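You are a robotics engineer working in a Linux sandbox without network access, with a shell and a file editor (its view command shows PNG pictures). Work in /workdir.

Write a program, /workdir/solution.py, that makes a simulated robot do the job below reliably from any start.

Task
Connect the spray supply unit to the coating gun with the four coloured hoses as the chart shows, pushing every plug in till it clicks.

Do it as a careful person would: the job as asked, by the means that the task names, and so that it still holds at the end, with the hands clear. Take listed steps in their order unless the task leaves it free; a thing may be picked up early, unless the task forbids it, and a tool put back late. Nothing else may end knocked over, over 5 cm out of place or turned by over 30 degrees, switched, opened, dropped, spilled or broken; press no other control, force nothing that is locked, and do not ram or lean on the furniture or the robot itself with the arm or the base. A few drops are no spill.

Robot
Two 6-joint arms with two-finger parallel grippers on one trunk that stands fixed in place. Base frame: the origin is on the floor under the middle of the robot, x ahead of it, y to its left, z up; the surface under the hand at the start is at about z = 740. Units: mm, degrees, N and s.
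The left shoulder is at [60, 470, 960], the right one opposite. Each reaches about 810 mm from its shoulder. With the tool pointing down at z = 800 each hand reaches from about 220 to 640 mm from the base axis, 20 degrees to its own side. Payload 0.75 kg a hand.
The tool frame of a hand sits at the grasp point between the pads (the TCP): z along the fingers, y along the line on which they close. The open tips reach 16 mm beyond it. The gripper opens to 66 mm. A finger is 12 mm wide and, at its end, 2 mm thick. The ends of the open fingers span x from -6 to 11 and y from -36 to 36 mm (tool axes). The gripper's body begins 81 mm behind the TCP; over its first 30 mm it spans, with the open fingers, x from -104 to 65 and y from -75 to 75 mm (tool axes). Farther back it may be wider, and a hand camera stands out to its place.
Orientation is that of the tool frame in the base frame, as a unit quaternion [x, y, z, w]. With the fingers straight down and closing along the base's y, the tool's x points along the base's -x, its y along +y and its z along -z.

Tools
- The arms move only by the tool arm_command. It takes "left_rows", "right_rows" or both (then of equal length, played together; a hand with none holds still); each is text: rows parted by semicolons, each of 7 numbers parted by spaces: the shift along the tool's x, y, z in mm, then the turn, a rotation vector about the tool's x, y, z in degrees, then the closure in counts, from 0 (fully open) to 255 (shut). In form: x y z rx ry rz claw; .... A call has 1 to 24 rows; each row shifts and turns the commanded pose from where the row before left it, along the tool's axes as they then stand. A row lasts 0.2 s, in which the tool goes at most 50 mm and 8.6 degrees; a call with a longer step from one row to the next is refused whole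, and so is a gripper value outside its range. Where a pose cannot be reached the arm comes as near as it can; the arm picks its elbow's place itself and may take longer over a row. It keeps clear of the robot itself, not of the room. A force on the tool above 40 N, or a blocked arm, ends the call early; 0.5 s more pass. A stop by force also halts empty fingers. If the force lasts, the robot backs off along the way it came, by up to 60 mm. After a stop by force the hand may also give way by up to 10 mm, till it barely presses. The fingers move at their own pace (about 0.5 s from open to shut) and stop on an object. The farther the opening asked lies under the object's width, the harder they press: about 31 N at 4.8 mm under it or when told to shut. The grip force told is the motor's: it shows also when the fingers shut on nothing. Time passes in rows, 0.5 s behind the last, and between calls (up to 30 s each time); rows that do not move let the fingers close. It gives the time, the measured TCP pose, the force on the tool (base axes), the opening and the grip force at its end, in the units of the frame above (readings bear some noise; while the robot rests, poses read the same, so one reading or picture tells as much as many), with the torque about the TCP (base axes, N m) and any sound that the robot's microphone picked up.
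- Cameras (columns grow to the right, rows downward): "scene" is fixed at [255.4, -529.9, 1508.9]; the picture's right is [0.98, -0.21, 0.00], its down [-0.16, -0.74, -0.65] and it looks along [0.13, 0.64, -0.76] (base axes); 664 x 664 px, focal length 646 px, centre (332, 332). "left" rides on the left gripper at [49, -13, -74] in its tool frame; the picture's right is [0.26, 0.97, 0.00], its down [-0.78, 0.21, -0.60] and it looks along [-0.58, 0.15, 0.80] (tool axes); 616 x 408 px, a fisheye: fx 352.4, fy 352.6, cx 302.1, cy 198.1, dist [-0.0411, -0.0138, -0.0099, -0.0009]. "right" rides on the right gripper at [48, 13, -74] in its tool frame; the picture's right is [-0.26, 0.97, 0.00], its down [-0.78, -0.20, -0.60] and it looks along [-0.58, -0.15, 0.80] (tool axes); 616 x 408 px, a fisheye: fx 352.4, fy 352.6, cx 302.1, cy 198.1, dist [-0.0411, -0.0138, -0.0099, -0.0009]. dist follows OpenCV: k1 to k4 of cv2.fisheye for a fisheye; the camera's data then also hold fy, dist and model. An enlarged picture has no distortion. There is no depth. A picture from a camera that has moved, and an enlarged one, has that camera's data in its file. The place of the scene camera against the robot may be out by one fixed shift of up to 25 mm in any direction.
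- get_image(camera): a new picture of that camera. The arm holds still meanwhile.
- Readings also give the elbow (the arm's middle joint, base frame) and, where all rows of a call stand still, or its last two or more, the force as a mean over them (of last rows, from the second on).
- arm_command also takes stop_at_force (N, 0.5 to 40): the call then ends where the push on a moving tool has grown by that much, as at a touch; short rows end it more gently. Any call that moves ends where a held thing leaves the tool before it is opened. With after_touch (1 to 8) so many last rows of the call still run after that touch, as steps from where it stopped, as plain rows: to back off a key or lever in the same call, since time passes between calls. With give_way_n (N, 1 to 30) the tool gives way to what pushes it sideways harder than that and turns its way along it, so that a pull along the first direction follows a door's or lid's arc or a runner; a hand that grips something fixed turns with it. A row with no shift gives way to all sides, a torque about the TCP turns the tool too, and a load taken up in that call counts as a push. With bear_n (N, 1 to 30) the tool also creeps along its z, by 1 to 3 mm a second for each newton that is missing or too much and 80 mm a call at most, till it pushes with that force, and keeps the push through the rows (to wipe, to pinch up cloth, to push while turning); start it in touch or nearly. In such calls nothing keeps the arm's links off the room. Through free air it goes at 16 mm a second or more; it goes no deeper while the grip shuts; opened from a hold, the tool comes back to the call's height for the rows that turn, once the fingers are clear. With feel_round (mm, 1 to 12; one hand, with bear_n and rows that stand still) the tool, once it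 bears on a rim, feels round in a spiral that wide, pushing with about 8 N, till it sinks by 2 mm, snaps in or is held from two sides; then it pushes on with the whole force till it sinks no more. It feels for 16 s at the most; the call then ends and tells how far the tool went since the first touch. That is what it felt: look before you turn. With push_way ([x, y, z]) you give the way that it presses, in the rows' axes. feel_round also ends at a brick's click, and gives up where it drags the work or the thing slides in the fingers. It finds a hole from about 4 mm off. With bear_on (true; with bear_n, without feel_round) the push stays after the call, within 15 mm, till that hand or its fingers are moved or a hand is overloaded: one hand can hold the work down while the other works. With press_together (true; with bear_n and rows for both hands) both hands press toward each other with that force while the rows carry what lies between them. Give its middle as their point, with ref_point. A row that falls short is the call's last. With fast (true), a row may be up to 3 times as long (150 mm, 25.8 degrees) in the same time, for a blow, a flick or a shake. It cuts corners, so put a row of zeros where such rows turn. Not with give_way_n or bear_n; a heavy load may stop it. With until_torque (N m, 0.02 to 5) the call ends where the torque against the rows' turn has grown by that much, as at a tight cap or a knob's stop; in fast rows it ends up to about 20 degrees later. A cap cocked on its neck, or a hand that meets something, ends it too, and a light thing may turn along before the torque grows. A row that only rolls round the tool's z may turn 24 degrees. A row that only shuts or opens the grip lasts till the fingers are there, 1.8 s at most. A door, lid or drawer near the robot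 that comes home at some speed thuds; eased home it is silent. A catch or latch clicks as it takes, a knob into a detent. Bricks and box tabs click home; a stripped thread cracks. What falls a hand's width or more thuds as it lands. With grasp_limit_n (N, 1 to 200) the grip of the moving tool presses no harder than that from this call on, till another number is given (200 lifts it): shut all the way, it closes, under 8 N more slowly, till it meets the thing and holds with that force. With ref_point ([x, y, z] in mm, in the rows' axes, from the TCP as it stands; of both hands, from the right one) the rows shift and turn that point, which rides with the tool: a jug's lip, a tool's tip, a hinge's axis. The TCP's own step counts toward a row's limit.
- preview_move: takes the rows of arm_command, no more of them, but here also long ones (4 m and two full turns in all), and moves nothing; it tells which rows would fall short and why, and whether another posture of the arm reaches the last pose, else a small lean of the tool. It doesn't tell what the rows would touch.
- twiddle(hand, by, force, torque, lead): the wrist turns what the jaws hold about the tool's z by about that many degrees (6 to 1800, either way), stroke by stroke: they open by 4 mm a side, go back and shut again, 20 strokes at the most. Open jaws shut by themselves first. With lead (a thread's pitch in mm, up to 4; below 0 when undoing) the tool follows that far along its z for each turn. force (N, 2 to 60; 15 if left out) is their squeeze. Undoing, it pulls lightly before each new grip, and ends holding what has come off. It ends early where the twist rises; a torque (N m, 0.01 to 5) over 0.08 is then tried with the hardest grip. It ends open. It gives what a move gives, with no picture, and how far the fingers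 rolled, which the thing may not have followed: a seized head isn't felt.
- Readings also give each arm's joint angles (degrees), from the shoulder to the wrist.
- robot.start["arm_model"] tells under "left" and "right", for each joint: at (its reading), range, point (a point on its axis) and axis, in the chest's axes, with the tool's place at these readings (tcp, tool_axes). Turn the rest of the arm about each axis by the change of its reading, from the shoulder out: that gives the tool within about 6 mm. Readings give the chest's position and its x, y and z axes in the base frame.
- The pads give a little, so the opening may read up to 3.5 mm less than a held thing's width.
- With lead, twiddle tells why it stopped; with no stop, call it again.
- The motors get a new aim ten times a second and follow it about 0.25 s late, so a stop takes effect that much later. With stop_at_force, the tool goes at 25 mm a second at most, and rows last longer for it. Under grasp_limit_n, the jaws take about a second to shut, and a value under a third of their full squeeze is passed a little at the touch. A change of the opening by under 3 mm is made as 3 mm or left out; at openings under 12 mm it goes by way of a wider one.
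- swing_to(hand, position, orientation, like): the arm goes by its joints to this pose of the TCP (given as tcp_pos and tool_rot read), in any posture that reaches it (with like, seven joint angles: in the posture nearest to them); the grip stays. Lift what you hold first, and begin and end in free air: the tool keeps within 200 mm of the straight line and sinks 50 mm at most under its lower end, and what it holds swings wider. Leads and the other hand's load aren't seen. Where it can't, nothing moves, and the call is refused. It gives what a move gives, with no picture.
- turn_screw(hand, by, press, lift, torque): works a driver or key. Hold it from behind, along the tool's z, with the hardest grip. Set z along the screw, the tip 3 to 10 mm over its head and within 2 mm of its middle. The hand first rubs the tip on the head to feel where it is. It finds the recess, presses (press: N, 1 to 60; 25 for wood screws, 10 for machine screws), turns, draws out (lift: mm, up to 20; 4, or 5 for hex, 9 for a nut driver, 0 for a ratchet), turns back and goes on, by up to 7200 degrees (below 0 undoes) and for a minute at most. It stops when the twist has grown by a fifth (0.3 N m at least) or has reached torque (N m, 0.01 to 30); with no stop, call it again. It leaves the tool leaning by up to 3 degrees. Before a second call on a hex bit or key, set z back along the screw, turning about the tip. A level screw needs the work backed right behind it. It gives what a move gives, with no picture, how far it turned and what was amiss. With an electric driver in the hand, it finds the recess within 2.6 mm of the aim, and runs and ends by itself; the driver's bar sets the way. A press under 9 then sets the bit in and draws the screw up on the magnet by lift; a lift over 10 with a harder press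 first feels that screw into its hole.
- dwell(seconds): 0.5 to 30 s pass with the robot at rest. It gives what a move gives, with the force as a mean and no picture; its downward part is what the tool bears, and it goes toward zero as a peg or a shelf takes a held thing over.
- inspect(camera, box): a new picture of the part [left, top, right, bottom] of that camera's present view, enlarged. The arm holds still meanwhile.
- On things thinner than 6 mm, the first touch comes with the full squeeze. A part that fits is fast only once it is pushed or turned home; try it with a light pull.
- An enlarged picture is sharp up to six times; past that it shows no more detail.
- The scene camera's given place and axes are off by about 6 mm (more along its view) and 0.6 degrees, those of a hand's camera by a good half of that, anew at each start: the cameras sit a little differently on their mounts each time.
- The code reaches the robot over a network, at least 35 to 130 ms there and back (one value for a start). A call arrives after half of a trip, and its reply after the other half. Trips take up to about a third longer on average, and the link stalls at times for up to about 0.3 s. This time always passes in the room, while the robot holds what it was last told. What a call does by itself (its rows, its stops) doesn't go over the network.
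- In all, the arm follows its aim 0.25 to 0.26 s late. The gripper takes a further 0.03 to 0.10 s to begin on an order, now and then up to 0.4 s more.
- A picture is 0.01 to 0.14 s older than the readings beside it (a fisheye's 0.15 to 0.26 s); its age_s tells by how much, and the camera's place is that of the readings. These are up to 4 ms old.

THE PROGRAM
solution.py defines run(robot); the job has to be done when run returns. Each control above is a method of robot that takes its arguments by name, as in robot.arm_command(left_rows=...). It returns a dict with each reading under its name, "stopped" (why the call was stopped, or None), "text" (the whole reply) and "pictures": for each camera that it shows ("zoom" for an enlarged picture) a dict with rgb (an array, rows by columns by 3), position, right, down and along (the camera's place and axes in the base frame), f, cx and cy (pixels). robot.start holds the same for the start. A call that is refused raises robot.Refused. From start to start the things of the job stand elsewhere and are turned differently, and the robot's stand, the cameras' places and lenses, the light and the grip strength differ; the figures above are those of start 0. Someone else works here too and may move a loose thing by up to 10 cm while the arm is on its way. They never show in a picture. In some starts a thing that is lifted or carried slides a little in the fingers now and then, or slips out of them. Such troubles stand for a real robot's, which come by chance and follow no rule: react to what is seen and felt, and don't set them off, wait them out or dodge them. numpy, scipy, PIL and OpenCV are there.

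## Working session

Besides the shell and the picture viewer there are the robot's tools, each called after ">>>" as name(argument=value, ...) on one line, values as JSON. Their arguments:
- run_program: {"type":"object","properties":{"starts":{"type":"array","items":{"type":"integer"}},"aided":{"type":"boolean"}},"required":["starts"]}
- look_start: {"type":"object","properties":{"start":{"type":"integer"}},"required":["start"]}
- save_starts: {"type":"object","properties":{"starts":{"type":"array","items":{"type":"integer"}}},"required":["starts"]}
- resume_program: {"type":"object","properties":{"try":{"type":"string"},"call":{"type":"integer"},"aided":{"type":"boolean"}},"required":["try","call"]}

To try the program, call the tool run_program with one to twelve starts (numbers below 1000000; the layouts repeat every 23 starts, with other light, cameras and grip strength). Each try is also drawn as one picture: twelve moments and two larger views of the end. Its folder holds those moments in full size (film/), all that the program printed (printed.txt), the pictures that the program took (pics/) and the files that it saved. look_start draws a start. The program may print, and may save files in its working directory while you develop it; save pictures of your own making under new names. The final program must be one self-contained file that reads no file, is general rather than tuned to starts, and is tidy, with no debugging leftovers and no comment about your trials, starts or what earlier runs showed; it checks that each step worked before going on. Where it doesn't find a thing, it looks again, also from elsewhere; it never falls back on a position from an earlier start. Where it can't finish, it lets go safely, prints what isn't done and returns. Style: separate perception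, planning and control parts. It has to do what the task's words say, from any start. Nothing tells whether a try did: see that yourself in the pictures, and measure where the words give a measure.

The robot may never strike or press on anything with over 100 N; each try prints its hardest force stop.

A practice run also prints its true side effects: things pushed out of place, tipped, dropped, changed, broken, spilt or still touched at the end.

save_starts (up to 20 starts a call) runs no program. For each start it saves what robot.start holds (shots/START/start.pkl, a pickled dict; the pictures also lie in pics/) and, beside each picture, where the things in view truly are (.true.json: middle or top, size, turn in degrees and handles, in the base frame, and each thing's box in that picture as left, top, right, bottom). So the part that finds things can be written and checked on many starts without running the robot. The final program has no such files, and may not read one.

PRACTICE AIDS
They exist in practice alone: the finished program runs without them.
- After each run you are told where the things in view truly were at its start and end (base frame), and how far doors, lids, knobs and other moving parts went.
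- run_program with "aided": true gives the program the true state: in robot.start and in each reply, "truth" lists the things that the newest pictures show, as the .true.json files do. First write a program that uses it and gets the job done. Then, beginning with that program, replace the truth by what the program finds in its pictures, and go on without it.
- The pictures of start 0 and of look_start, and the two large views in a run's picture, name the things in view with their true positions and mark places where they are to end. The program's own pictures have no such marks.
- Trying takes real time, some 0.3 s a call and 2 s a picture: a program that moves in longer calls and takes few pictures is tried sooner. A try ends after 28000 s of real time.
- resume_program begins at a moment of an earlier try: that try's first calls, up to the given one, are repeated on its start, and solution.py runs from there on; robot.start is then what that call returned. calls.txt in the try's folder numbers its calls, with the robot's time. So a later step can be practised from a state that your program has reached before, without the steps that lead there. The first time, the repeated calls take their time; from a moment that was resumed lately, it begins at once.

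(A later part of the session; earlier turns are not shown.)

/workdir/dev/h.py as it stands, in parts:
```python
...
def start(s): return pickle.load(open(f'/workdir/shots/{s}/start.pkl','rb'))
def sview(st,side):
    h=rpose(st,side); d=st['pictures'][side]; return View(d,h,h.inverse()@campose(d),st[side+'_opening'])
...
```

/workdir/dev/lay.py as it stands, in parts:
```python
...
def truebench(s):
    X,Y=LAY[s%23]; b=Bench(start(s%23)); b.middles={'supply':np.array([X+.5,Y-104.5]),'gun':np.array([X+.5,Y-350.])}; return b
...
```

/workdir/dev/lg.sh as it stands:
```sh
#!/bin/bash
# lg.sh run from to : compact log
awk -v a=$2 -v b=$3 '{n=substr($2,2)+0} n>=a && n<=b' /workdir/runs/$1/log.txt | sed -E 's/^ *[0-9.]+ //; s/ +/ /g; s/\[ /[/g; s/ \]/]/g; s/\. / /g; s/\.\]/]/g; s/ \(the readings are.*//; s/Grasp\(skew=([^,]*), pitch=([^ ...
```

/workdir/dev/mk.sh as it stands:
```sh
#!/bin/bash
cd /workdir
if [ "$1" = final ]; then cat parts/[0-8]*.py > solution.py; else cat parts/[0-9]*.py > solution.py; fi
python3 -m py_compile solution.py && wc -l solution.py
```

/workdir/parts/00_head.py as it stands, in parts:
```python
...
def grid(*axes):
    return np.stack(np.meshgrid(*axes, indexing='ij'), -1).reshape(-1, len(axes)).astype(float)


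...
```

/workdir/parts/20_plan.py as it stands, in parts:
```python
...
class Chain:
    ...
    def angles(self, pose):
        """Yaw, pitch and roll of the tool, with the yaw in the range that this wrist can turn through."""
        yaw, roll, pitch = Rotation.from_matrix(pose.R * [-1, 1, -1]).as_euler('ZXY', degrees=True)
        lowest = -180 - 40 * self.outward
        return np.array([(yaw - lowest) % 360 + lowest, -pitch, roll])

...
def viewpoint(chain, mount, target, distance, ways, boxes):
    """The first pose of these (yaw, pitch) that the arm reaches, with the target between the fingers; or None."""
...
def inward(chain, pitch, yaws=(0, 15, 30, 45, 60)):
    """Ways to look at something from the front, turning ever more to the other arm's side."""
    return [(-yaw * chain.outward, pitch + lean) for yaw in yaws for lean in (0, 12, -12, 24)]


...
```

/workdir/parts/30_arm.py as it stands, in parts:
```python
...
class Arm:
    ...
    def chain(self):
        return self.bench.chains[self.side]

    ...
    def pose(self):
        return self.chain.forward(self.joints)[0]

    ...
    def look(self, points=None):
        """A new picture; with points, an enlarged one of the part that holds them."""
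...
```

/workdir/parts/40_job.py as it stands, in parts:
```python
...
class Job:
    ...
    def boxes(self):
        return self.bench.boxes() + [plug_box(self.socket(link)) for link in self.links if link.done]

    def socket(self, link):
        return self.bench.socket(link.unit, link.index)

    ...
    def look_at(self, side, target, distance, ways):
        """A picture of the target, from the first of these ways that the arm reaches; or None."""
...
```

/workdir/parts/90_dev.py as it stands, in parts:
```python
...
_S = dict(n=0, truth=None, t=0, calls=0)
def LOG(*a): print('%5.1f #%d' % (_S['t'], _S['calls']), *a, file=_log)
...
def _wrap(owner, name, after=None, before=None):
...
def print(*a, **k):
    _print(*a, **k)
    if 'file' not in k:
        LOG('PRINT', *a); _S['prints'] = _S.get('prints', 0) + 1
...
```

```bash
cd /workdir/dev; python3 - <<'E'
from lay import *
for s in (0,1,2,10,11,20):
    b=truebench(s)
    st=start(s)
    for side,unit in (('left','supply'),('right','gun')):
        ch=b.chains[side]; v=sview(st,side); mid=b.socket(unit,1.5)
        t=np.array([mid[0]+210,mid[1]-40,880])
        for d in (340,400):
            ways=[(-yaw*ch.outward,p) for p in (0,6,12,18,24,30) for yaw in (0,15,30,45)]
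            h=viewpoint(ch,v.mount,t,d,ways,b.boxes())
            if h is not None:
                e=(h@v.mount).p
                print(s,side,d,ch.angles(h),e-[mid[0],mid[1],0],'hidden under z at x+160: %.0f'%(865-50*(e[2]-865)/(mid[0]+110-e[0])))
E
```

```text
0 left 340 [-15.  12.   0.] [ -43.27  -25.24 1106.36] hidden under z at x+160: 786
0 left 400 [-15.  12.   0.] [ -87.96  -22.64 1146.31] hidden under z at x+160: 794
0 right 340 [45. 18.  0.] [ -18.   -194.94 1079.03] hidden under z at x+160: 781
0 right 400 [30. 18.  0.] [ -96.27 -146.65 1114.15] hidden under z at x+160: 805
1 left 340 [-15.  18.   0.] [ -64.93  -20.25 1079.05] hidden under z at x+160: 804
1 left 400 [-30.  12.   0.] [ -73.71   53.05 1146.18] hidden under z at x+160: 788
1 right 340 [30. 12. -0.] [ -31.38 -119.12 1105.99] hidden under z at x+160: 780
1 right 400 [30. 12. -0.] [ -73.98 -133.09 1145.88] hidden under z at x+160: 789
2 left 340 [-30.   6.   0.] [  -9.25   26.99 1131.08] hidden under z at x+160: 753
2 left 400 [-30.   6.   0.] [ -47.94   38.81 1175.39] hidden under z at x+160: 767
2 right 340 [30. 12. -0.] [ -31.57 -119.12 1105.8 ] hidden under z at x+160: 780
2 right 400 [30. 12. -0.] [ -74.2  -133.08 1145.65] hidden under z at x+160: 789
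10 left 340 [-15.   6.   0.] [ -19.79  -32.14 1130.47] hidden under z at x+160: 763
10 left 400 [-15.   6.   0.] [ -60.34  -30.75 1174.67] hidden under z at x+160: 774
10 right 340 [30. 30.  0.] [ -81.13 -148.35 1018.22] hidden under z at x+160: 825
10 right 400 [30. 24.  0.] [-116.07 -157.99 1079.39] hidden under z at x+160: 818
11 left 340 [-15.  18.   0.] [ -64.64  -20.2  1079.44] hidden under z at x+160: 804
11 left 400 [-30.  12.   0.] [ -73.32   52.99 1146.61] hidden under z at x+160: 788
11 right 340 [30. 24.  0.] [ -67.14 -140.14 1049.61] hidden under z at x+160: 813
11 right 400 [30. 24.  0.] [-116.04 -157.81 1079.54] hidden under z at x+160: 818
20 left 340 [-30.  12.   0.] [ -31.26   38.79 1106.25] hidden under z at x+160: 780
20 left 400 [-15.  12.   0.] [ -88.15  -23.93 1146.17] hidden under z at x+160: 794
20 right 340 [15. 12.  0.] [ -43.7   -54.44 1105.9 ] hidden under z at x+160: 787
20 right 400 [30.  6.  0.] [ -48.45 -118.97 1174.9 ] hidden under z at x+160: 767
```

```bash
cd /workdir; cat > parts/92_chartdata.py <<'E'
def _chart(r, job, side, unit):
    arm = job.arms[side]
    mid = job.bench.socket(unit, 1.5)
    v = job.look_at(side, mid + [0, 0, 15], 230, inward(arm.chain, 25))
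    if v is not None:
        arm.look(mid + grid([0], [-100, 100], [0, 40])); LOG('FACE', unit, _S['calls'])
    t = np.array([mid[0] + 210, mid[1] - 40, 880])
    v = job.look_at(side, t, 400, [(-yaw * arm.chain.outward, p) for p in (0, 6, 12, 18, 24, 30) for yaw in (0, 15, 30, 45)])
    if v is not None:
        arm.look(t + grid([0], [-170, 170], [-100, 100])); LOG('CHART', side, _S['calls'], arm.pose.p, arm.chain.angles(arm.pose))
_wrap(Job, 'find_unit', _chart)
E
dev/mk.sh
```

```text
1589 solution.py
```

>>> run_program(starts=[0,3,4,7,8,9,11,12,13,17,19,22], aided=true)

```text
start 0: the program ran to its end; ended at 415 s after 314 calls; force stops 13, the hardest at 40 N; side effects: none; picture: runs/023_start0/film.png
truly, at the start (base frame, mm): blue spray hose middle [459.0, 17.0, 744.0]; blue hose plug middle [479.0, 273.0, 747.0], turned -5.0 degrees; blue hose plug middle [439.0, -240.0, 747.0], turned 176.0 degrees; yellow spray hose middle [299.0, 88.0, 744.0]; yellow hose plug middle [302.0, 345.0, 747.0], turned -1.0 degrees; yellow hose plug middle [296.0, -169.0, 747.0], turned 179.0 degrees; red spray hose middle [431.0, 92.0, 744.0]; red hose plug middle [444.0, 348.0, 747.0], turned 2.0 degrees; red hose plug middle [408.0, -164.0, 747.0], turned 177.0 degrees; white spray hose middle [401.0, 160.0, 746.0]; white hose plug middle [369.0, 415.0, 748.0], turned -178.0 degrees; white hose plug middle [468.0, -86.0, 748.0], turned 19.0 degrees
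truly, at the end (base frame, mm): blue spray hose middle [315.0, -22.0, 731.0]; blue hose plug middle [193.0, 112.0, 602.0], turned -59.0 degrees; blue hose plug middle [466.0, -217.0, 750.0], turned 14.0 degrees; yellow spray hose middle [339.0, 112.0, 756.0]; yellow hose plug middle [493.0, 267.0, 789.0], turned -88.0 degrees; yellow hose plug middle [272.0, -128.0, 750.0], turned 168.0 degrees; red spray hose middle [415.0, 68.0, 744.0]; red hose plug middle [435.0, 323.0, 749.0], turned -5.0 degrees; red hose plug middle [413.0, -189.0, 749.0], turned -175.0 degrees; white spray hose middle [314.0, 5.0, 747.0]; white hose plug middle [363.0, 185.0, 749.0], turned 112.0 degrees; white hose plug middle [478.0, -142.0, 749.0], turned 69.0 degrees; basket top plate middle [402.0, -450.0, 752.0], turned -90.0 degrees; basket frame middle [492.0, -620.0, 788.0], turned -90.0 degrees; brass basket nut middle [512.0, -480.0, 746.0], turned 90.0 degrees; brass basket nut middle [512.0, -425.0, 746.0], turned 90.0 degrees
blue hose to socket 1 of the supply unit: the plug did not click in
red hose to socket 3 of the supply unit: the plug did not click in
red hose to socket 3 of the supply unit: the plug did not click in
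white hose to socket 4 of the supply unit: the left arm did not get to its place
white hose to socket 4 of the supply unit: the left arm did not get to its place
CUT
real 1033 s from 15:54:01, sim 414 s, 314 calls {'arm_command': array([236. , 762.3]), 'get_image': array([23. , 93.4]), 'inspect': array([ 41. , 120.1]), 'preview_move': array([14. , 14.5])}

start 3: the program ran to its end; ended at 366 s after 250 calls; force stops 12, the hardest at 40 N; side effects: sg blue hose b on the floor; sg white hose a is still touched; picture: runs/023_start3/film.png
truly, at the start (base frame, mm): blue spray hose middle [353.0, 1.0, 747.0]; blue hose plug middle [385.0, 255.0, 748.0], turned -7.0 degrees; blue hose plug middle [344.0, -256.0, 748.0], turned -177.0 degrees; yellow spray hose middle [351.0, 8.0, 746.0]; yellow hose plug middle [292.0, 257.0, 747.0], turned 10.0 degrees; yellow hose plug middle [425.0, -238.0, 748.0], turned -163.0 degrees; red spray hose middle [459.0, 102.0, 744.0]; red hose plug middle [407.0, 353.0, 747.0], turned 12.0 degrees; red hose plug middle [512.0, -149.0, 747.0], turned -168.0 degrees; white spray hose middle [358.0, 72.0, 746.0]; white hose plug middle [334.0, 328.0, 747.0], turned 6.0 degrees; white hose plug middle [361.0, -183.0, 748.0], turned 175.0 degrees; brass basket nut middle [512.0, -370.0, 746.0], turned 90.0 degrees
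truly, at the end (base frame, mm): blue spray hose middle [226.0, 168.0, 32.0]; blue hose plug middle [295.0, 352.0, 9.0], turned -170.0 degrees; yellow spray hose middle [179.0, -225.0, 24.0]; yellow hose plug middle [227.0, -49.0, 57.0], turned 20.0 degrees; red spray hose middle [446.0, 98.0, 744.0]; red hose plug middle [406.0, 352.0, 747.0], turned 11.0 degrees; red hose plug middle [485.0, -156.0, 749.0], turned -170.0 degrees; white spray hose middle [128.0, -13.0, 113.0]; white hose plug middle [143.0, 92.0, 54.0], turned -162.0 degrees; basket top plate middle [402.0, -450.0, 752.0], turned -90.0 degrees; basket frame middle [492.0, -620.0, 788.0], turned -90.0 degrees; brass basket nut middle [512.0, -480.0, 746.0], turned 90.0 degrees; brass basket nut middle [512.0, -425.0, 746.0], turned 90.0 degrees; brass basket nut middle [512.0, -370.0, 746.0], turned 90.0 degrees; basket hanger rod middle [587.0, -450.0, 790.0], turned 90.0 degrees; glass basket tube middle [422.0, -773.0, 787.0], turned -90.0 degrees
blue hose to socket 1 of the supply unit: the plug did not click in
blue hose to socket 1 of the supply unit: the plug did not click in
yellow hose to socket 2 of the supply unit: the plug is no longer where it was seen
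yellow hose to socket 2 of the supply unit: the plug was not found
red hose to socket 3 of the supply unit: the plug did not click in
CUT
real 1185 s from 15:55:03, sim 365 s, 250 calls {'arm_command': array([182., 922.]), 'get_image': array([ 34. , 130.6]), 'inspect': array([28. , 89.4]), 'preview_move': array([ 6., 10.])}

start 4: the program ran to its end; ended at 529 s after 383 calls; force stops 22, the hardest at 40 N; side effects: none; picture: runs/023_start4/film.png
truly, at the start (base frame, mm): blue spray hose middle [484.0, 142.0, 748.0]; blue hose plug middle [447.0, 396.0, 748.0], turned -164.0 degrees; blue hose plug middle [493.0, -114.0, 747.0], turned -2.0 degrees; yellow spray hose middle [301.0, 146.0, 744.0]; yellow hose plug middle [306.0, 402.0, 747.0], turned -1.0 degrees; yellow hose plug middle [296.0, -111.0, 747.0], turned 179.0 degrees; red spray hose middle [402.0, 58.0, 744.0]; red hose plug middle [413.0, 315.0, 747.0], turned -2.0 degrees; red hose plug middle [391.0, -198.0, 747.0], turned 178.0 degrees; white spray hose middle [450.0, 237.0, 744.0]; white hose plug middle [482.0, 492.0, 747.0], turned -7.0 degrees; white hose plug middle [432.0, -19.0, 747.0], turned -179.0 degrees
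truly, at the end (base frame, mm): blue spray hose middle [371.0, 201.0, 760.0]; blue hose plug middle [493.0, 364.0, 789.0], turned 90.0 degrees; blue hose plug middle [424.0, -24.0, 749.0], turned 32.0 degrees; yellow spray hose middle [288.0, 145.0, 744.0]; yellow hose plug middle [306.0, 400.0, 749.0], turned -7.0 degrees; yellow hose plug middle [297.0, -112.0, 749.0], turned -174.0 degrees; red spray hose middle [337.0, 59.0, 744.0]; red hose plug middle [393.0, 309.0, 747.0], turned -16.0 degrees; red hose plug middle [318.0, -196.0, 749.0], turned -177.0 degrees; white spray hose middle [424.0, 257.0, 766.0]; white hose plug middle [492.0, 494.0, 752.0], turned -149.0 degrees; white hose plug middle [368.0, 11.0, 749.0], turned -12.0 degrees; basket top plate middle [402.0, -400.0, 752.0], turned -90.0 degrees; basket frame middle [492.0, -570.0, 788.0], turned -90.0 degrees; hose chart middle [718.0, 224.0, 885.0], turned -97.0 degrees; glass basket tube middle [422.0, -723.0, 787.0], turned -90.0 degrees
red hose to socket 3 of the supply unit: the plug did not click in
red hose to socket 3 of the supply unit: the plug did not click in
white hose to socket 4 of the supply unit: the plug did not click in
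white hose to socket 4 of the supply unit: the plug did not click in
red hose to socket 3 of the supply unit: the plug did not click in
CUT
real 1279 s from 15:54:02, sim 529 s, 383 calls {'arm_command': array([293. , 970.8]), 'get_image': array([23. , 85.9]), 'inspect': array([ 53. , 158.5]), 'preview_move': array([14. , 14.1])}

start 7: the program ran to its end; ended at 530 s after 395 calls; force stops 18, the hardest at 40 N; side effects: none; picture: runs/023_start7/film.png
truly, at the start (base frame, mm): blue spray hose middle [396.0, -4.0, 744.0]; blue hose plug middle [336.0, 245.0, 747.0], turned 13.0 degrees; blue hose plug middle [454.0, -254.0, 747.0], turned -168.0 degrees; yellow spray hose middle [246.0, 45.0, 744.0]; yellow hose plug middle [234.0, 301.0, 747.0], turned 3.0 degrees; yellow hose plug middle [258.0, -212.0, 747.0], turned -177.0 degrees; red spray hose middle [437.0, 102.0, 745.0]; red hose plug middle [430.0, 359.0, 747.0], turned 6.0 degrees; red hose plug middle [418.0, -153.0, 748.0], turned 171.0 degrees; white spray hose middle [304.0, 45.0, 744.0]; white hose plug middle [291.0, 301.0, 747.0], turned 3.0 degrees; white hose plug middle [316.0, -212.0, 747.0], turned -177.0 degrees; brass basket nut middle [462.0, -420.0, 746.0], turned 90.0 degrees; hose chart middle [717.0, 28.0, 885.0], turned -87.0 degrees
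truly, at the end (base frame, mm): blue spray hose middle [339.0, 99.0, 763.0]; blue hose plug middle [443.0, 264.0, 789.0], turned -91.0 degrees; blue hose plug middle [442.0, -73.0, 789.0], turned -44.0 degrees; yellow spray hose middle [285.0, 59.0, 756.0]; yellow hose plug middle [443.0, 217.0, 790.0], turned -88.0 degrees; yellow hose plug middle [239.0, -182.0, 749.0], turned -174.0 degrees; red spray hose middle [329.0, 51.0, 763.0]; red hose plug middle [443.0, 172.0, 790.0], turned -92.0 degrees; red hose plug middle [342.0, -182.0, 751.0], turned -178.0 degrees; white spray hose middle [307.0, -25.0, 755.0]; white hose plug middle [443.0, 126.0, 790.0], turned -89.0 degrees; white hose plug middle [324.0, -261.0, 749.0], turned -157.0 degrees; hose chart middle [717.0, 28.0, 885.0], turned -87.0 degrees; brass basket nut middle [462.0, -475.0, 746.0], turned 90.0 degrees; basket top plate middle [352.0, -500.0, 752.0], turned -90.0 degrees; basket hanger rod middle [537.0, -500.0, 790.0], turned 90.0 degrees
red hose to socket 3 of the supply unit: the plug did not click in
red hose to socket 3 of the supply unit: the plug did not click in
blue hose to socket 3 of the gun unit: the fingers are 0 mm apart, so they do not hold the plug
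blue hose to socket 3 of the gun unit: the plug was not found
red hose to socket 4 of the gun unit: the plug is no longer where it was seen
CUT
real 1181 s from 15:55:13, sim 530 s, 395 calls {'arm_command': array([289. , 851.7]), 'get_image': array([ 40. , 125.7]), 'inspect': array([ 50. , 133.4]), 'preview_move': array([16. , 14.9])}

start 8: the program ran to its end; ended at 413 s after 312 calls; force stops 15, the hardest at 40 N; side effects: none; picture: runs/023_start8/film.png
truly, at the start (base frame, mm): blue spray hose middle [320.0, -45.0, 744.0]; blue hose plug middle [313.0, 212.0, 747.0], turned 4.0 degrees; blue hose plug middle [321.0, -302.0, 747.0], turned -179.0 degrees; yellow spray hose middle [294.0, 122.0, 744.0]; yellow hose plug middle [297.0, 379.0, 747.0], turned 0.0 degrees; yellow hose plug middle [297.0, -135.0, 747.0], turned -178.0 degrees; red spray hose middle [489.0, 28.0, 744.0]; red hose plug middle [474.0, 285.0, 747.0], turned 3.0 degrees; red hose plug middle [503.0, -228.0, 747.0], turned -177.0 degrees; white spray hose middle [357.0, 41.0, 744.0]; white hose plug middle [329.0, 293.0, 747.0], turned 1.0 degrees; white hose plug middle [446.0, -197.0, 747.0], turned -148.0 degrees
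truly, at the end (base frame, mm): blue spray hose middle [368.0, 58.0, 748.0]; blue hose plug middle [455.0, 298.0, 749.0], turned -18.0 degrees; blue hose plug middle [299.0, -190.0, 749.0], turned 167.0 degrees; yellow spray hose middle [290.0, 124.0, 744.0]; yellow hose plug middle [297.0, 381.0, 749.0], turned -1.0 degrees; yellow hose plug middle [290.0, -133.0, 749.0], turned -179.0 degrees; red spray hose middle [426.0, 28.0, 744.0]; red hose plug middle [433.0, 281.0, 747.0], turned -7.0 degrees; red hose plug middle [480.0, -221.0, 749.0], turned -156.0 degrees; white spray hose middle [355.0, 21.0, 744.0]; white hose plug middle [326.0, 275.0, 749.0], turned 6.0 degrees; white hose plug middle [410.0, -230.0, 749.0], turned -163.0 degrees; basket top plate middle [402.0, -500.0, 752.0], turned -90.0 degrees; brass basket nut middle [512.0, -475.0, 746.0], turned 90.0 degrees; brass basket nut middle [512.0, -530.0, 746.0], turned 90.0 degrees; brass basket nut middle [512.0, -420.0, 746.0], turned 90.0 degrees
red hose to socket 3 of the supply unit: the plug did not click in
blue hose to socket 1 of the supply unit: the plug did not click in
blue hose to socket 1 of the supply unit: the fingers are 0 mm apart, so they do not hold the plug
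white hose to socket 4 of the supply unit: the plug has moved too far in the fingers
white hose to socket 4 of the supply unit: the plug did not click in
CUT
real 961 s from 15:55:17, sim 413 s, 312 calls {'arm_command': array([235. , 699.6]), 'get_image': array([22. , 91.1]), 'inspect': array([ 43. , 117.9]), 'preview_move': array([12., 10.])}

start 9: the program ran to its end; ended at 456 s after 324 calls; force stops 14, the hardest at 44 N; side effects: sg yellow hose b on the floor; picture: runs/023_start9/film.png
truly, at the start (base frame, mm): blue spray hose middle [410.0, 154.0, 744.0]; blue hose plug middle [402.0, 409.0, 747.0], turned -1.0 degrees; blue hose plug middle [442.0, -101.0, 747.0], turned -172.0 degrees; yellow spray hose middle [242.0, -1.0, 744.0]; yellow hose plug middle [236.0, 256.0, 747.0], turned 1.0 degrees; yellow hose plug middle [248.0, -257.0, 747.0], turned -179.0 degrees; red spray hose middle [384.0, 81.0, 744.0]; red hose plug middle [387.0, 338.0, 747.0], turned 0.0 degrees; red hose plug middle [366.0, -174.0, 747.0], turned 172.0 degrees; white spray hose middle [292.0, 96.0, 744.0]; white hose plug middle [308.0, 352.0, 747.0], turned -4.0 degrees; white hose plug middle [277.0, -161.0, 747.0], turned 176.0 degrees
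truly, at the end (base frame, mm): blue spray hose middle [394.0, 146.0, 744.0]; blue hose plug middle [403.0, 402.0, 747.0], turned -1.0 degrees; blue hose plug middle [392.0, -112.0, 749.0], turned -179.0 degrees; yellow spray hose middle [214.0, 115.0, 30.0]; yellow hose plug middle [79.0, 140.0, 55.0], turned -153.0 degrees; red spray hose middle [329.0, 13.0, 757.0]; red hose plug middle [443.0, 171.0, 790.0], turned -89.0 degrees; red hose plug middle [379.0, -218.0, 749.0], turned -150.0 degrees; white spray hose middle [278.0, 87.0, 744.0]; white hose plug middle [305.0, 342.0, 749.0], turned -8.0 degrees; white hose plug middle [262.0, -169.0, 749.0], turned 178.0 degrees; basket top plate middle [352.0, -500.0, 752.0], turned -90.0 degrees; brass basket nut middle [462.0, -530.0, 746.0], turned 90.0 degrees; brass basket nut middle [462.0, -475.0, 746.0], turned 90.0 degrees; brass basket nut middle [462.0, -420.0, 746.0], turned 90.0 degrees; basket hanger rod middle [537.0, -500.0, 790.0], turned 90.0 degrees
yellow hose to socket 2 of the supply unit: the plug did not click in
yellow hose to socket 2 of the supply unit: the plug was not found
blue hose to socket 1 of the supply unit: the plug did not click in
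blue hose to socket 1 of the supply unit: the plug did not click in
white hose to socket 4 of the supply unit: the plug has moved too far in the fingers
CUT
real 1285 s from 15:54:00, sim 456 s, 324 calls {'arm_command': array([239. , 977.5]), 'get_image': array([ 34. , 132.8]), 'inspect': array([ 40. , 117.7]), 'preview_move': array([11. , 16.2])}

start 11: the program ran to its end; ended at 478 s after 360 calls; force stops 20, the hardest at 40 N; side effects: none; picture: runs/023_start11/film.png
truly, at the start (base frame, mm): blue spray hose middle [531.0, 52.0, 744.0]; blue hose plug middle [547.0, 308.0, 747.0], turned -3.0 degrees; blue hose plug middle [524.0, -206.0, 747.0], turned -178.0 degrees; yellow spray hose middle [343.0, 70.0, 744.0]; yellow hose plug middle [331.0, 326.0, 747.0], turned 3.0 degrees; yellow hose plug middle [354.0, -187.0, 747.0], turned -177.0 degrees; red spray hose middle [481.0, 194.0, 744.0]; red hose plug middle [525.0, 445.0, 747.0], turned -14.0 degrees; red hose plug middle [471.0, -62.0, 747.0], turned -179.0 degrees; white spray hose middle [432.0, 148.0, 744.0]; white hose plug middle [465.0, 402.0, 747.0], turned -7.0 degrees; white hose plug middle [400.0, -107.0, 747.0], turned 173.0 degrees
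truly, at the end (base frame, mm): blue spray hose middle [414.0, 49.0, 747.0]; blue hose plug middle [343.0, 282.0, 749.0], turned -2.0 degrees; blue hose plug middle [569.0, -150.0, 749.0], turned -135.0 degrees; yellow spray hose middle [341.0, 69.0, 744.0]; yellow hose plug middle [331.0, 326.0, 749.0], turned 1.0 degrees; yellow hose plug middle [354.0, -187.0, 749.0], turned -177.0 degrees; red spray hose middle [488.0, 177.0, 744.0]; red hose plug middle [528.0, 430.0, 747.0], turned -8.0 degrees; red hose plug middle [455.0, -78.0, 749.0], turned 176.0 degrees; white spray hose middle [426.0, 140.0, 744.0]; white hose plug middle [460.0, 394.0, 749.0], turned -4.0 degrees; white hose plug middle [381.0, -113.0, 749.0], turned 171.0 degrees; basket top plate middle [452.0, -450.0, 752.0], turned -90.0 degrees; basket frame middle [542.0, -620.0, 788.0], turned -90.0 degrees; brass basket nut middle [562.0, -480.0, 746.0], turned 90.0 degrees; brass basket nut middle [562.0, -425.0, 746.0], turned 90.0 degrees
blue hose to socket 1 of the supply unit: the plug did not click in
white hose to socket 4 of the supply unit: the plug did not click in
white hose to socket 4 of the supply unit: the plug did not click in
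red hose to socket 3 of the supply unit: the plug did not click in
red hose to socket 3 of the supply unit: the plug did not click in
CUT
real 1133 s from 15:56:12, sim 478 s, 360 calls {'arm_command': array([281. , 871.2]), 'get_image': array([21. , 80.7]), 'inspect': array([ 46. , 125.4]), 'preview_move': array([12. , 11.6])}

start 12: the program ran to its end; ended at 530 s after 382 calls; force stops 15, the hardest at 40 N; side effects: sg yellow hose a on the floor; sg yellow hose b on the floor; picture: runs/023_start12/film.png
truly, at the start (base frame, mm): blue spray hose middle [457.0, 195.0, 744.0]; blue hose plug middle [490.0, 450.0, 747.0], turned -5.0 degrees; blue hose plug middle [434.0, -61.0, 747.0], turned -178.0 degrees; yellow spray hose middle [345.0, 89.0, 744.0]; yellow hose plug middle [351.0, 346.0, 747.0], turned -1.0 degrees; yellow hose plug middle [339.0, -167.0, 747.0], turned 179.0 degrees; red spray hose middle [519.0, 126.0, 748.0]; red hose plug middle [428.0, 362.0, 748.0], turned 32.0 degrees; red hose plug middle [542.0, -126.0, 747.0], turned 173.0 degrees; white spray hose middle [407.0, 81.0, 744.0]; white hose plug middle [404.0, 337.0, 747.0], turned 1.0 degrees; white hose plug middle [409.0, -176.0, 747.0], turned -179.0 degrees
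truly, at the end (base frame, mm): blue spray hose middle [432.0, 148.0, 755.0]; blue hose plug middle [543.0, 314.0, 790.0], turned -89.0 degrees; blue hose plug middle [429.0, -99.0, 749.0], turned -179.0 degrees; yellow spray hose middle [308.0, 341.0, 6.0]; yellow hose plug middle [176.0, 172.0, 10.0], turned -70.0 degrees; yellow hose plug middle [232.0, 536.0, 9.0], turned -131.0 degrees; red spray hose middle [458.0, 53.0, 756.0]; red hose plug middle [543.0, 222.0, 790.0], turned -88.0 degrees; white spray hose middle [406.0, 15.0, 755.0]; white hose plug middle [543.0, 175.0, 790.0], turned -87.0 degrees; white hose plug middle [401.0, -228.0, 749.0], turned -165.0 degrees; basket top plate middle [452.0, -450.0, 752.0], turned -90.0 degrees; brass basket nut middle [562.0, -370.0, 746.0], turned 90.0 degrees; brass basket nut middle [562.0, -425.0, 746.0], turned 90.0 degrees; brass basket nut middle [562.0, -480.0, 746.0], turned 90.0 degrees; basket hanger rod middle [637.0, -450.0, 790.0], turned 90.0 degrees
white hose to socket 4 of the supply unit: the plug did not click in
red hose to socket 3 of the supply unit: the plug did not click in
yellow hose to socket 2 of the supply unit: the plug did not click in
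yellow hose to socket 2 of the supply unit: the plug was not found
yellow hose to socket 2 of the supply unit: the plug was not found
CUT
real 1128 s from 15:56:19, sim 530 s, 382 calls {'arm_command': array([274. , 802.7]), 'get_image': array([ 52. , 149.8]), 'inspect': array([ 45. , 117.3]), 'preview_move': array([11. ,  9.8])}

start 13: the program ran to its end; ended at 644 s after 469 calls; force stops 20, the hardest at 40 N; side effects: none; picture: runs/023_start13/film.png
truly, at the start (base frame, mm): blue spray hose middle [421.0, 42.0, 744.0]; blue hose plug middle [460.0, 296.0, 747.0], turned -7.0 degrees; blue hose plug middle [404.0, -214.0, 747.0], turned -179.0 degrees; yellow spray hose middle [285.0, 130.0, 744.0]; yellow hose plug middle [289.0, 387.0, 747.0], turned -1.0 degrees; yellow hose plug middle [282.0, -126.0, 747.0], turned 179.0 degrees; red spray hose middle [430.0, 75.0, 746.0]; red hose plug middle [393.0, 329.0, 748.0], turned 6.0 degrees; red hose plug middle [484.0, -176.0, 748.0], turned -170.0 degrees; white spray hose middle [394.0, 202.0, 744.0]; white hose plug middle [455.0, 452.0, 747.0], turned -14.0 degrees; white hose plug middle [334.0, -47.0, 747.0], turned 166.0 degrees
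truly, at the end (base frame, mm): blue spray hose middle [392.0, 131.0, 754.0]; blue hose plug middle [493.0, 313.0, 789.0], turned -85.0 degrees; blue hose plug middle [406.0, -118.0, 749.0], turned -170.0 degrees; yellow spray hose middle [281.0, 242.0, 701.0]; yellow hose plug middle [493.0, 267.0, 789.0], turned -87.0 degrees; yellow hose plug middle [181.0, 231.0, 495.0], turned 101.0 degrees; red spray hose middle [397.0, 53.0, 754.0]; red hose plug middle [492.0, 221.0, 788.0], turned -87.0 degrees; red hose plug middle [461.0, -180.0, 749.0], turned -150.0 degrees; white spray hose middle [288.0, 232.0, 709.0]; white hose plug middle [493.0, 176.0, 791.0], turned -93.0 degrees; white hose plug middle [194.0, 264.0, 502.0], turned 93.0 degrees; basket top plate middle [402.0, -450.0, 752.0], turned -90.0 degrees; basket frame middle [492.0, -620.0, 788.0], turned -90.0 degrees; brass basket nut middle [512.0, -480.0, 746.0], turned 90.0 degrees; hose chart middle [733.0, 57.0, 885.0], turned -102.0 degrees
red hose to socket 3 of the supply unit: the plug did not click in
white hose to socket 4 of the supply unit: the plug did not click in
white hose to socket 4 of the supply unit: the plug did not click in
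white hose to socket 4 of the supply unit: the plug did not click in
yellow hose to socket 1 of the gun unit: the plug is no longer where it was seen
CUT
real 1430 s from 15:56:19, sim 644 s, 469 calls {'arm_command': array([ 352. , 1076.2]), 'get_image': array([ 40. , 121.6]), 'inspect': array([ 60. , 154.8]), 'preview_move': array([17. , 17.5])}

start 17: the program ran to its end; ended at 282 s after 224 calls; force stops 12, the hardest at 40 N; side effects: none; picture: runs/023_start17/film.png
truly, at the start (base frame, mm): blue spray hose middle [437.0, -92.0, 744.0]; blue hose plug middle [474.0, 162.0, 747.0], turned 0.0 degrees; blue hose plug middle [388.0, -345.0, 747.0], turned 174.0 degrees; yellow spray hose middle [307.0, -36.0, 745.0]; yellow hose plug middle [355.0, 205.0, 748.0], turned -29.0 degrees; yellow hose plug middle [342.0, -287.0, 747.0], turned -165.0 degrees; red spray hose middle [412.0, -72.0, 745.0]; red hose plug middle [404.0, 183.0, 747.0], turned -3.0 degrees; red hose plug middle [435.0, -328.0, 747.0], turned -175.0 degrees; white spray hose middle [322.0, 77.0, 744.0]; white hose plug middle [284.0, 329.0, 747.0], turned 2.0 degrees; white hose plug middle [392.0, -169.0, 747.0], turned -161.0 degrees; brass basket nut middle [512.0, -470.0, 746.0], turned 90.0 degrees; basket top plate middle [402.0, -550.0, 752.0], turned -90.0 degrees
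truly, at the end (base frame, mm): blue spray hose middle [437.0, -92.0, 744.0]; blue hose plug middle [474.0, 162.0, 747.0], turned -1.0 degrees; blue hose plug middle [388.0, -345.0, 749.0], turned 173.0 degrees; yellow spray hose middle [290.0, -36.0, 745.0]; yellow hose plug middle [350.0, 207.0, 749.0], turned -23.0 degrees; yellow hose plug middle [320.0, -285.0, 749.0], turned -158.0 degrees; red spray hose middle [403.0, -80.0, 746.0]; red hose plug middle [397.0, 176.0, 749.0], turned 0.0 degrees; red hose plug middle [438.0, -334.0, 749.0], turned -164.0 degrees; white spray hose middle [319.0, 76.0, 744.0]; white hose plug middle [284.0, 330.0, 749.0], turned 2.0 degrees; white hose plug middle [381.0, -172.0, 749.0], turned -162.0 degrees; basket top plate middle [402.0, -550.0, 752.0], turned -90.0 degrees; brass basket nut middle [512.0, -525.0, 746.0], turned 90.0 degrees; brass basket nut middle [512.0, -470.0, 746.0], turned 90.0 degrees; brass basket nut middle [512.0, -580.0, 746.0], turned 90.0 degrees
blue hose to socket 1 of the supply unit: there is no better place for the plug
blue hose to socket 1 of the supply unit: there is no better place for the plug
red hose to socket 3 of the supply unit: the plug did not click in
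red hose to socket 3 of the supply unit: the plug did not click in
yellow hose to socket 2 of the supply unit: the plug did not click in
CUT
real 707 s from 15:55:14, sim 282 s, 224 calls {'arm_command': array([163. , 480.3]), 'get_image': array([21. , 91.4]), 'inspect': array([30. , 88.7]), 'preview_move': array([10. , 10.3])}

start 19: the program ran to its end; ended at 627 s after 490 calls; force stops 17, the hardest at 40 N; side effects: none; picture: runs/023_start19/film.png
truly, at the start (base frame, mm): blue spray hose middle [382.0, 134.0, 748.0]; blue hose plug middle [336.0, 383.0, 748.0], turned 23.0 degrees; blue hose plug middle [371.0, -120.0, 748.0], turned 177.0 degrees; yellow spray hose middle [246.0, 128.0, 744.0]; yellow hose plug middle [236.0, 385.0, 747.0], turned 2.0 degrees; yellow hose plug middle [256.0, -128.0, 747.0], turned -178.0 degrees; red spray hose middle [417.0, -19.0, 745.0]; red hose plug middle [435.0, 229.0, 748.0], turned -19.0 degrees; red hose plug middle [452.0, -272.0, 748.0], turned -170.0 degrees; white spray hose middle [344.0, 105.0, 744.0]; white hose plug middle [398.0, 356.0, 747.0], turned -12.0 degrees; white hose plug middle [297.0, -147.0, 747.0], turned 169.0 degrees; hose chart middle [711.0, -33.0, 885.0], turned -92.0 degrees
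truly, at the end (base frame, mm): blue spray hose middle [338.0, 88.0, 775.0]; blue hose plug middle [443.0, 263.0, 789.0], turned 94.0 degrees; blue hose plug middle [443.0, -72.0, 790.0], turned 86.0 degrees; yellow spray hose middle [307.0, 49.0, 768.0]; yellow hose plug middle [443.0, 217.0, 790.0], turned -88.0 degrees; yellow hose plug middle [234.0, -189.0, 749.0], turned 160.0 degrees; red spray hose middle [329.0, 31.0, 767.0]; red hose plug middle [443.0, 172.0, 789.0], turned -89.0 degrees; red hose plug middle [443.0, -118.0, 790.0], turned -92.0 degrees; white spray hose middle [286.0, -5.0, 755.0]; white hose plug middle [443.0, 126.0, 790.0], turned -90.0 degrees; white hose plug middle [277.0, -240.0, 749.0], turned -163.0 degrees; basket top plate middle [352.0, -500.0, 752.0], turned -90.0 degrees
white hose to socket 4 of the supply unit: the plug did not click in
yellow hose to socket 2 of the supply unit: the fingers are 0 mm apart, so they do not hold the plug
yellow hose to socket 2 of the supply unit: the plug did not click in
red hose to socket 4 of the gun unit: the plug did not click in
CUT
real 1500 s from 15:56:25, sim 626 s, 490 calls {'arm_command': array([ 361. , 1119.1]), 'get_image': array([ 31., 115.]), 'inspect': array([ 70. , 170.2]), 'preview_move': array([28. , 25.5])}

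start 22: the program ran to its end; ended at 629 s after 466 calls; force stops 24, the hardest at 40 N; side effects: sg white hose a is still touched; picture: runs/023_start22/film.png
truly, at the start (base frame, mm): blue spray hose middle [433.0, 28.0, 744.0]; blue hose plug middle [442.0, 277.0, 747.0], turned -14.0 degrees; blue hose plug middle [500.0, -216.0, 747.0], turned -157.0 degrees; yellow spray hose middle [291.0, 142.0, 744.0]; yellow hose plug middle [298.0, 398.0, 747.0], turned -2.0 degrees; yellow hose plug middle [283.0, -115.0, 747.0], turned 178.0 degrees; red spray hose middle [452.0, 15.0, 747.0]; red hose plug middle [477.0, 271.0, 748.0], turned -6.0 degrees; red hose plug middle [421.0, -240.0, 748.0], turned 176.0 degrees; white spray hose middle [362.0, 204.0, 744.0]; white hose plug middle [394.0, 457.0, 747.0], turned -10.0 degrees; white hose plug middle [343.0, -52.0, 747.0], turned 174.0 degrees
truly, at the end (base frame, mm): blue spray hose middle [361.0, 155.0, 755.0]; blue hose plug middle [493.0, 313.0, 789.0], turned -86.0 degrees; blue hose plug middle [380.0, -83.0, 749.0], turned -154.0 degrees; yellow spray hose middle [291.0, 194.0, 710.0]; yellow hose plug middle [493.0, 267.0, 790.0], turned -86.0 degrees; yellow hose plug middle [185.0, 160.0, 515.0], turned 136.0 degrees; red spray hose middle [379.0, 48.0, 754.0]; red hose plug middle [493.0, 221.0, 790.0], turned -88.0 degrees; red hose plug middle [389.0, -198.0, 749.0], turned -167.0 degrees; white spray hose middle [304.0, 102.0, 758.0]; white hose plug middle [488.0, 176.0, 791.0], turned -89.0 degrees; white hose plug middle [278.0, -108.0, 749.0], turned -160.0 degrees; hose chart middle [761.0, 132.0, 885.0], turned -88.0 degrees; basket top plate middle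 [402.0, -450.0, 752.0], turned -90.0 degrees; basket frame middle [492.0, -620.0, 788.0], turned -90.0 degrees; brass basket nut middle [512.0, -480.0, 746.0], turned 90.0 degrees
blue hose to socket 1 of the supply unit: the plug did not click in
red hose to socket 3 of the supply unit: the plug did not click in
white hose to socket 4 of the supply unit: the plug did not click in
white hose to socket 4 of the supply unit: the plug did not click in
CUT
real 1502 s from 15:53:59, sim 629 s, 466 calls {'arm_command': array([ 356. , 1133.6]), 'get_image': array([ 27. , 101.5]), 'inspect': array([ 65. , 185.7]), 'preview_move': array([18. , 20.9])}
```

```bash
cd /workdir; grep -n "PUSH" runs/023_start17/log.txt | head -3 | cut -c1-200; n=$(grep PUSH runs/023_start17/log.txt | head -1 | awk '{print substr($2,2)}'); dev/lg.sh 023_start17 $((n-3)) $((n+30))
```

```text
106: 92.8 #63   PUSH socket [504.6 123.  793.2] sup 0.77 vs bench [-3.3 -0.1  2.7] roll -0 grip [-3.4 -0.1 11.7] [-0.7 20.4  0.3]
117:102.3 #72   PUSH socket [504.8 123.2 792.6] sup 0.78 vs bench [-3.   0.2  2.1] roll -0 grip [-3.1 -0.2 11.9] [-0.5 18.8  0.2]
128:111.5 #81   PUSH socket [504.6 123.1 792.9] sup 0.77 vs bench [-3.2  0.   2.4] roll -0 grip [-2.8 -0.  11.6] [-0.3 21.1  0.1]
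#60 l move [448.7 118.1 802.5] [-0.3 20.9 -0] err [-1.1 1.2 -0.4] [0 0 -0] F [-11.4 11.9 3.8] open 15.9
#61 fit_plug v61 red [451 119.4 790.5] head 0.3 tilt 0.5 moved [0.1 0.1 0] inhand [0.9 0.1 12.1] pitch 20.5 sup 0.82 match 0.83 TRUE [452.0, 118.0, 788.0] yaw 0.0 tilt 91 ERR [-1 1.4 2.5]
#61 fit_ring v61 [504.2 122.6 792.6] guess [507.8 123 791.5] sup 0.76
#62 l move [462.5 122.5 804.7] [-0.7 18.5 0.1] err [-2.3 1.9 -2.3] [0.1 0.3 0.1] F [-13.5 13.3 1.9] open 15.9
#63 fit_plug v63 red [463 124.6 791] head 0.2 tilt -2.1 moved [0.1 0 -0.1] inhand [0.9 0.1 12.1] pitch 20.4 sup 0.88 match 0.84 TRUE [464.0, 123.0, 788.0] yaw 0.0 tilt 88 ERR [-1 1.6 3]
#63 PUSH socket [504.6 123 793.2] sup 0.77 vs bench [-3.3 -0.1 2.7] roll -0 grip [-3.4 -0.1 11.7] [-0.7 20.4 0.3]
#64 l move [475.8 122.9 805.4] [-0.7 18.4 0.1] err [-0.9 0 -1.2] [0.1 0.2 0.3] F [-15.7 13.7 1.5] open 15.9
#65 l move [484.3 122.9 805.4] [-0.7 18.4 0.1] err [-2.7 -0 -0.3] [0.1 0.3 -0] F [-16.4 14 2.4] open 15.9
#66 l push 7 A off [-6.8 -0.2 -0.2] [-0.1 0.6 0.4] dq [-1 1 -4 7 6 -1] F [-19.3 11.4 0.2] [] 
#67 l push 13 A off [-5.1 0.1 -0.3] [-0.3 0.8 0.4] dq [-3 3 -7 12 7 -8] F [-27 12.7 0.2] [] 
#68 [] stopped in row 2 (left hand): force at 40 N
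#68 l push 18 S off [-4.3 -0.3 1.7] [-0.6 1.2 1] dq [-4 1 -9 18 11 -5] F [1.5 -1 3] [] stopped in row 2 (left hand): force at 40 N
#69 l relax [486.5 122.7 807.1] [10.1 -9.4 0.9]
#70 l push -12 S off [-20.1 -6.4 -4.8] [0.7 2.2 -1.3] dq [12 2 1 18 15 -15] F [5.7 -5.7 -0.3] [] 
#71 l move [462.8 122.9 805.4] [-0.7 18.4 0.1] err [0.2 -0 -0.2] [0.1 -0.5 -0.4] F [15.6 -14.9 -6] open 15.7
#72 fit_plug v72 red [466.1 122.9 793.2] head -0.6 tilt 0.1 moved [-0 0 -0.2] inhand [0.9 0.1 12.3] pitch 18.8 sup 0.88 match 0.70 TRUE [466.0, 122.0, 791.0] yaw -1.0 tilt 90 ERR [0.1 0.9 2.
#72 PUSH socket [504.8 123.2 792.6] sup 0.78 vs bench [-3 0.2 2.1] roll -0 grip [-3.1 -0.2 11.9] [-0.5 18.8 0.2]
#73 l move [476.4 123.1 805] [-0.5 16.8 0] err [0.2 0.8 1.6] [-0.2 -0.4 -0.1] F [-15.1 13.9 2.1] open 15.7
#74 l move [484.9 123.1 805] [-0.5 16.8 0] err [-2.4 -0.7 0.6] [0.1 0 0.2] F [-20.6 17.6 4.6] open 15.7
#75 l push 7 S off [-6.5 -0.5 0.8] [-0.4 0.1 0.1] dq [-1 -2 2 5 -2 -1] F [-12.3 2 1.4] [] 
#76 l push 13 S off [-4.9 -0.1 0.8] [-1.1 0.5 0.2] dq [-5 -2 2 15 -5 -10] F [-25.4 10.4 -3.2] [] 
#77 [] stopped in row 2 (left hand): force at 40 N
#77 l push 18 S off [-4.3 -0 1.8] [-1.6 0.9 0.7] dq [-6 -4 2 22 -4 -10] F [-0.2 -0.2 2.9] [] stopped in row 2 (left hand): force at 40 N
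#78 l relax [486.6 123.1 807.6] [3.9 -3.5 -0.4]
#79 l push -12 S off [-18.8 -7.6 -0.3] [-0.2 2.2 -1.6] dq [9 -2 -0 26 13 -23] F [6.6 -4.5 1.3] [] 
#80 l move [463.4 123.1 805] [-0.5 16.8 0] err [1.8 -0.4 -0.3] [0.3 0.3 -0.4] F [16 -15.9 -6.1] open 15.3
#81 fit_plug v81 red [466.7 122.7 793.2] head -0.6 tilt -4.5 moved [-0.7 -0.1 0.2] inhand [1.6 0 11.8] pitch 21.1 sup 0.87 match 0.70 TRUE [467.0, 122.0, 790.0] yaw -2.0 tilt 86 ERR [-0.3 0.
#81 PUSH socket [504.6 123.1 792.9] sup 0.77 vs bench [-3.2 0 2.4] roll -0 grip [-2.8 -0 11.6] [-0.3 21.1 0.1]
#82 l move [476.5 123.1 805] [-0.3 19.1 -0] err [2.8 -0.8 1.8] [-0.3 -0.7 -0.1] F [-8.6 8.5 4.1] open 15.3
#83 l move [485 123.1 805] [-0.3 19.1 -0] err [-2.1 -0.7 1] [0.1 0.1 -0.3] F [-20 15.9 4.8] open 15.1
#84 l push 7 S off [-6.9 -0.1 0.3] [-0.8 0.6 0.1] dq [-3 -2 3 13 -3 -8] F [-8.6 -1.3 -0.6] [] 
#85 l push 13 S off [-5 0.5 1] [-1 0.6 0] dq [-5 -2 1 16 -4 -13] F [-18.3 4.1 -5.8] [] 
#86 l push 18 S off [-4.3 0.4 1.1] [-1.7 1 0] dq [-8 -5 4 27 -8 -20] F [-29.1 10.3 -6.5] [] 
#87 [] stopped in row 2 (left hand): force at 40 N
#87 l push 23 S off [-3.8 0.5 2.1] [-1.7 1.3 0.3] dq [-8 -5 3 29 -4 -20] F [-2.4 0.5 2.6] [] stopped in row 2 (left hand): force at 40 N
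#88 l relax [487.4 123.7 807.3] [-8.1 7.7 -4.6]
#89 l push -12 S off [-19 -6.3 -1.4] [-0.8 2.7 -1.2] dq [6 -4 6 36 7 -28] F [3.9 -3.5 -0.2] [] 
#90 l move [463.5 123.1 805] [-0.3 19.1 -0] err [-1.4 0.5 0.6] [-0.3 0 0.4] F [15.5 -14.1 -5.4] open 13.8
#91 fit_plug v91 red [463.8 123.4 793] head 0.6 tilt -3.3 moved [-0.6 0 -0.8] inhand [2.5 0 12.4] pitch 22.3 sup 0.84 match 0.89 TRUE [464.0, 122.0, 790.0] yaw -1.0 tilt 87 ERR [-0.2 1.4 3]
#91 PUSH socket [504.7 123.2 792.9] sup 0.78 vs bench [-3.1 0.1 2.4] roll -0 grip [-2.4 -0 12.4] [-0.6 22.3 0.2]
#92 l move [477 123.1 805.7] [-0.6 20.3 0.1] err [1.3 0.8 0.3] [0.1 -0.1 -0.1] F [-9 8.2 3.6] open 13.8
#93 l move [485.5 123.1 805.7] [-0.6 20.3 0.1] err [-2.5 -0.5 -0.6] [0.2 0.2 0.3] F [-19.8 17.6 4.5] open 13.8
```

```bash
cd /workdir; grep -n "bear_n\|push_way\|feel_round\|stop_at_force\|fast" dev/*.py | cut -c1-260; for r in 004 005 006 007 008 009 010 011 012 013; do ls -d runs/${r}_* | head -1; grep -c . runs/${r}_*/printed.txt | head -1; done; grep -l -i "bear\|felt\|spiral" runs/*/printed.txt runs/*/log.txt 2>/dev/null
```

```text
runs/004_start0
35
runs/005_start0
128
runs/006_start0
runs/006_start0/printed.txt:44
runs/007_start0
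43
runs/008_start0
47
runs/009_start0
40
runs/010_start0
21
runs/011_start0
5
runs/012_start0
9
runs/013_start22
65
runs/016_start2/log.txt
```

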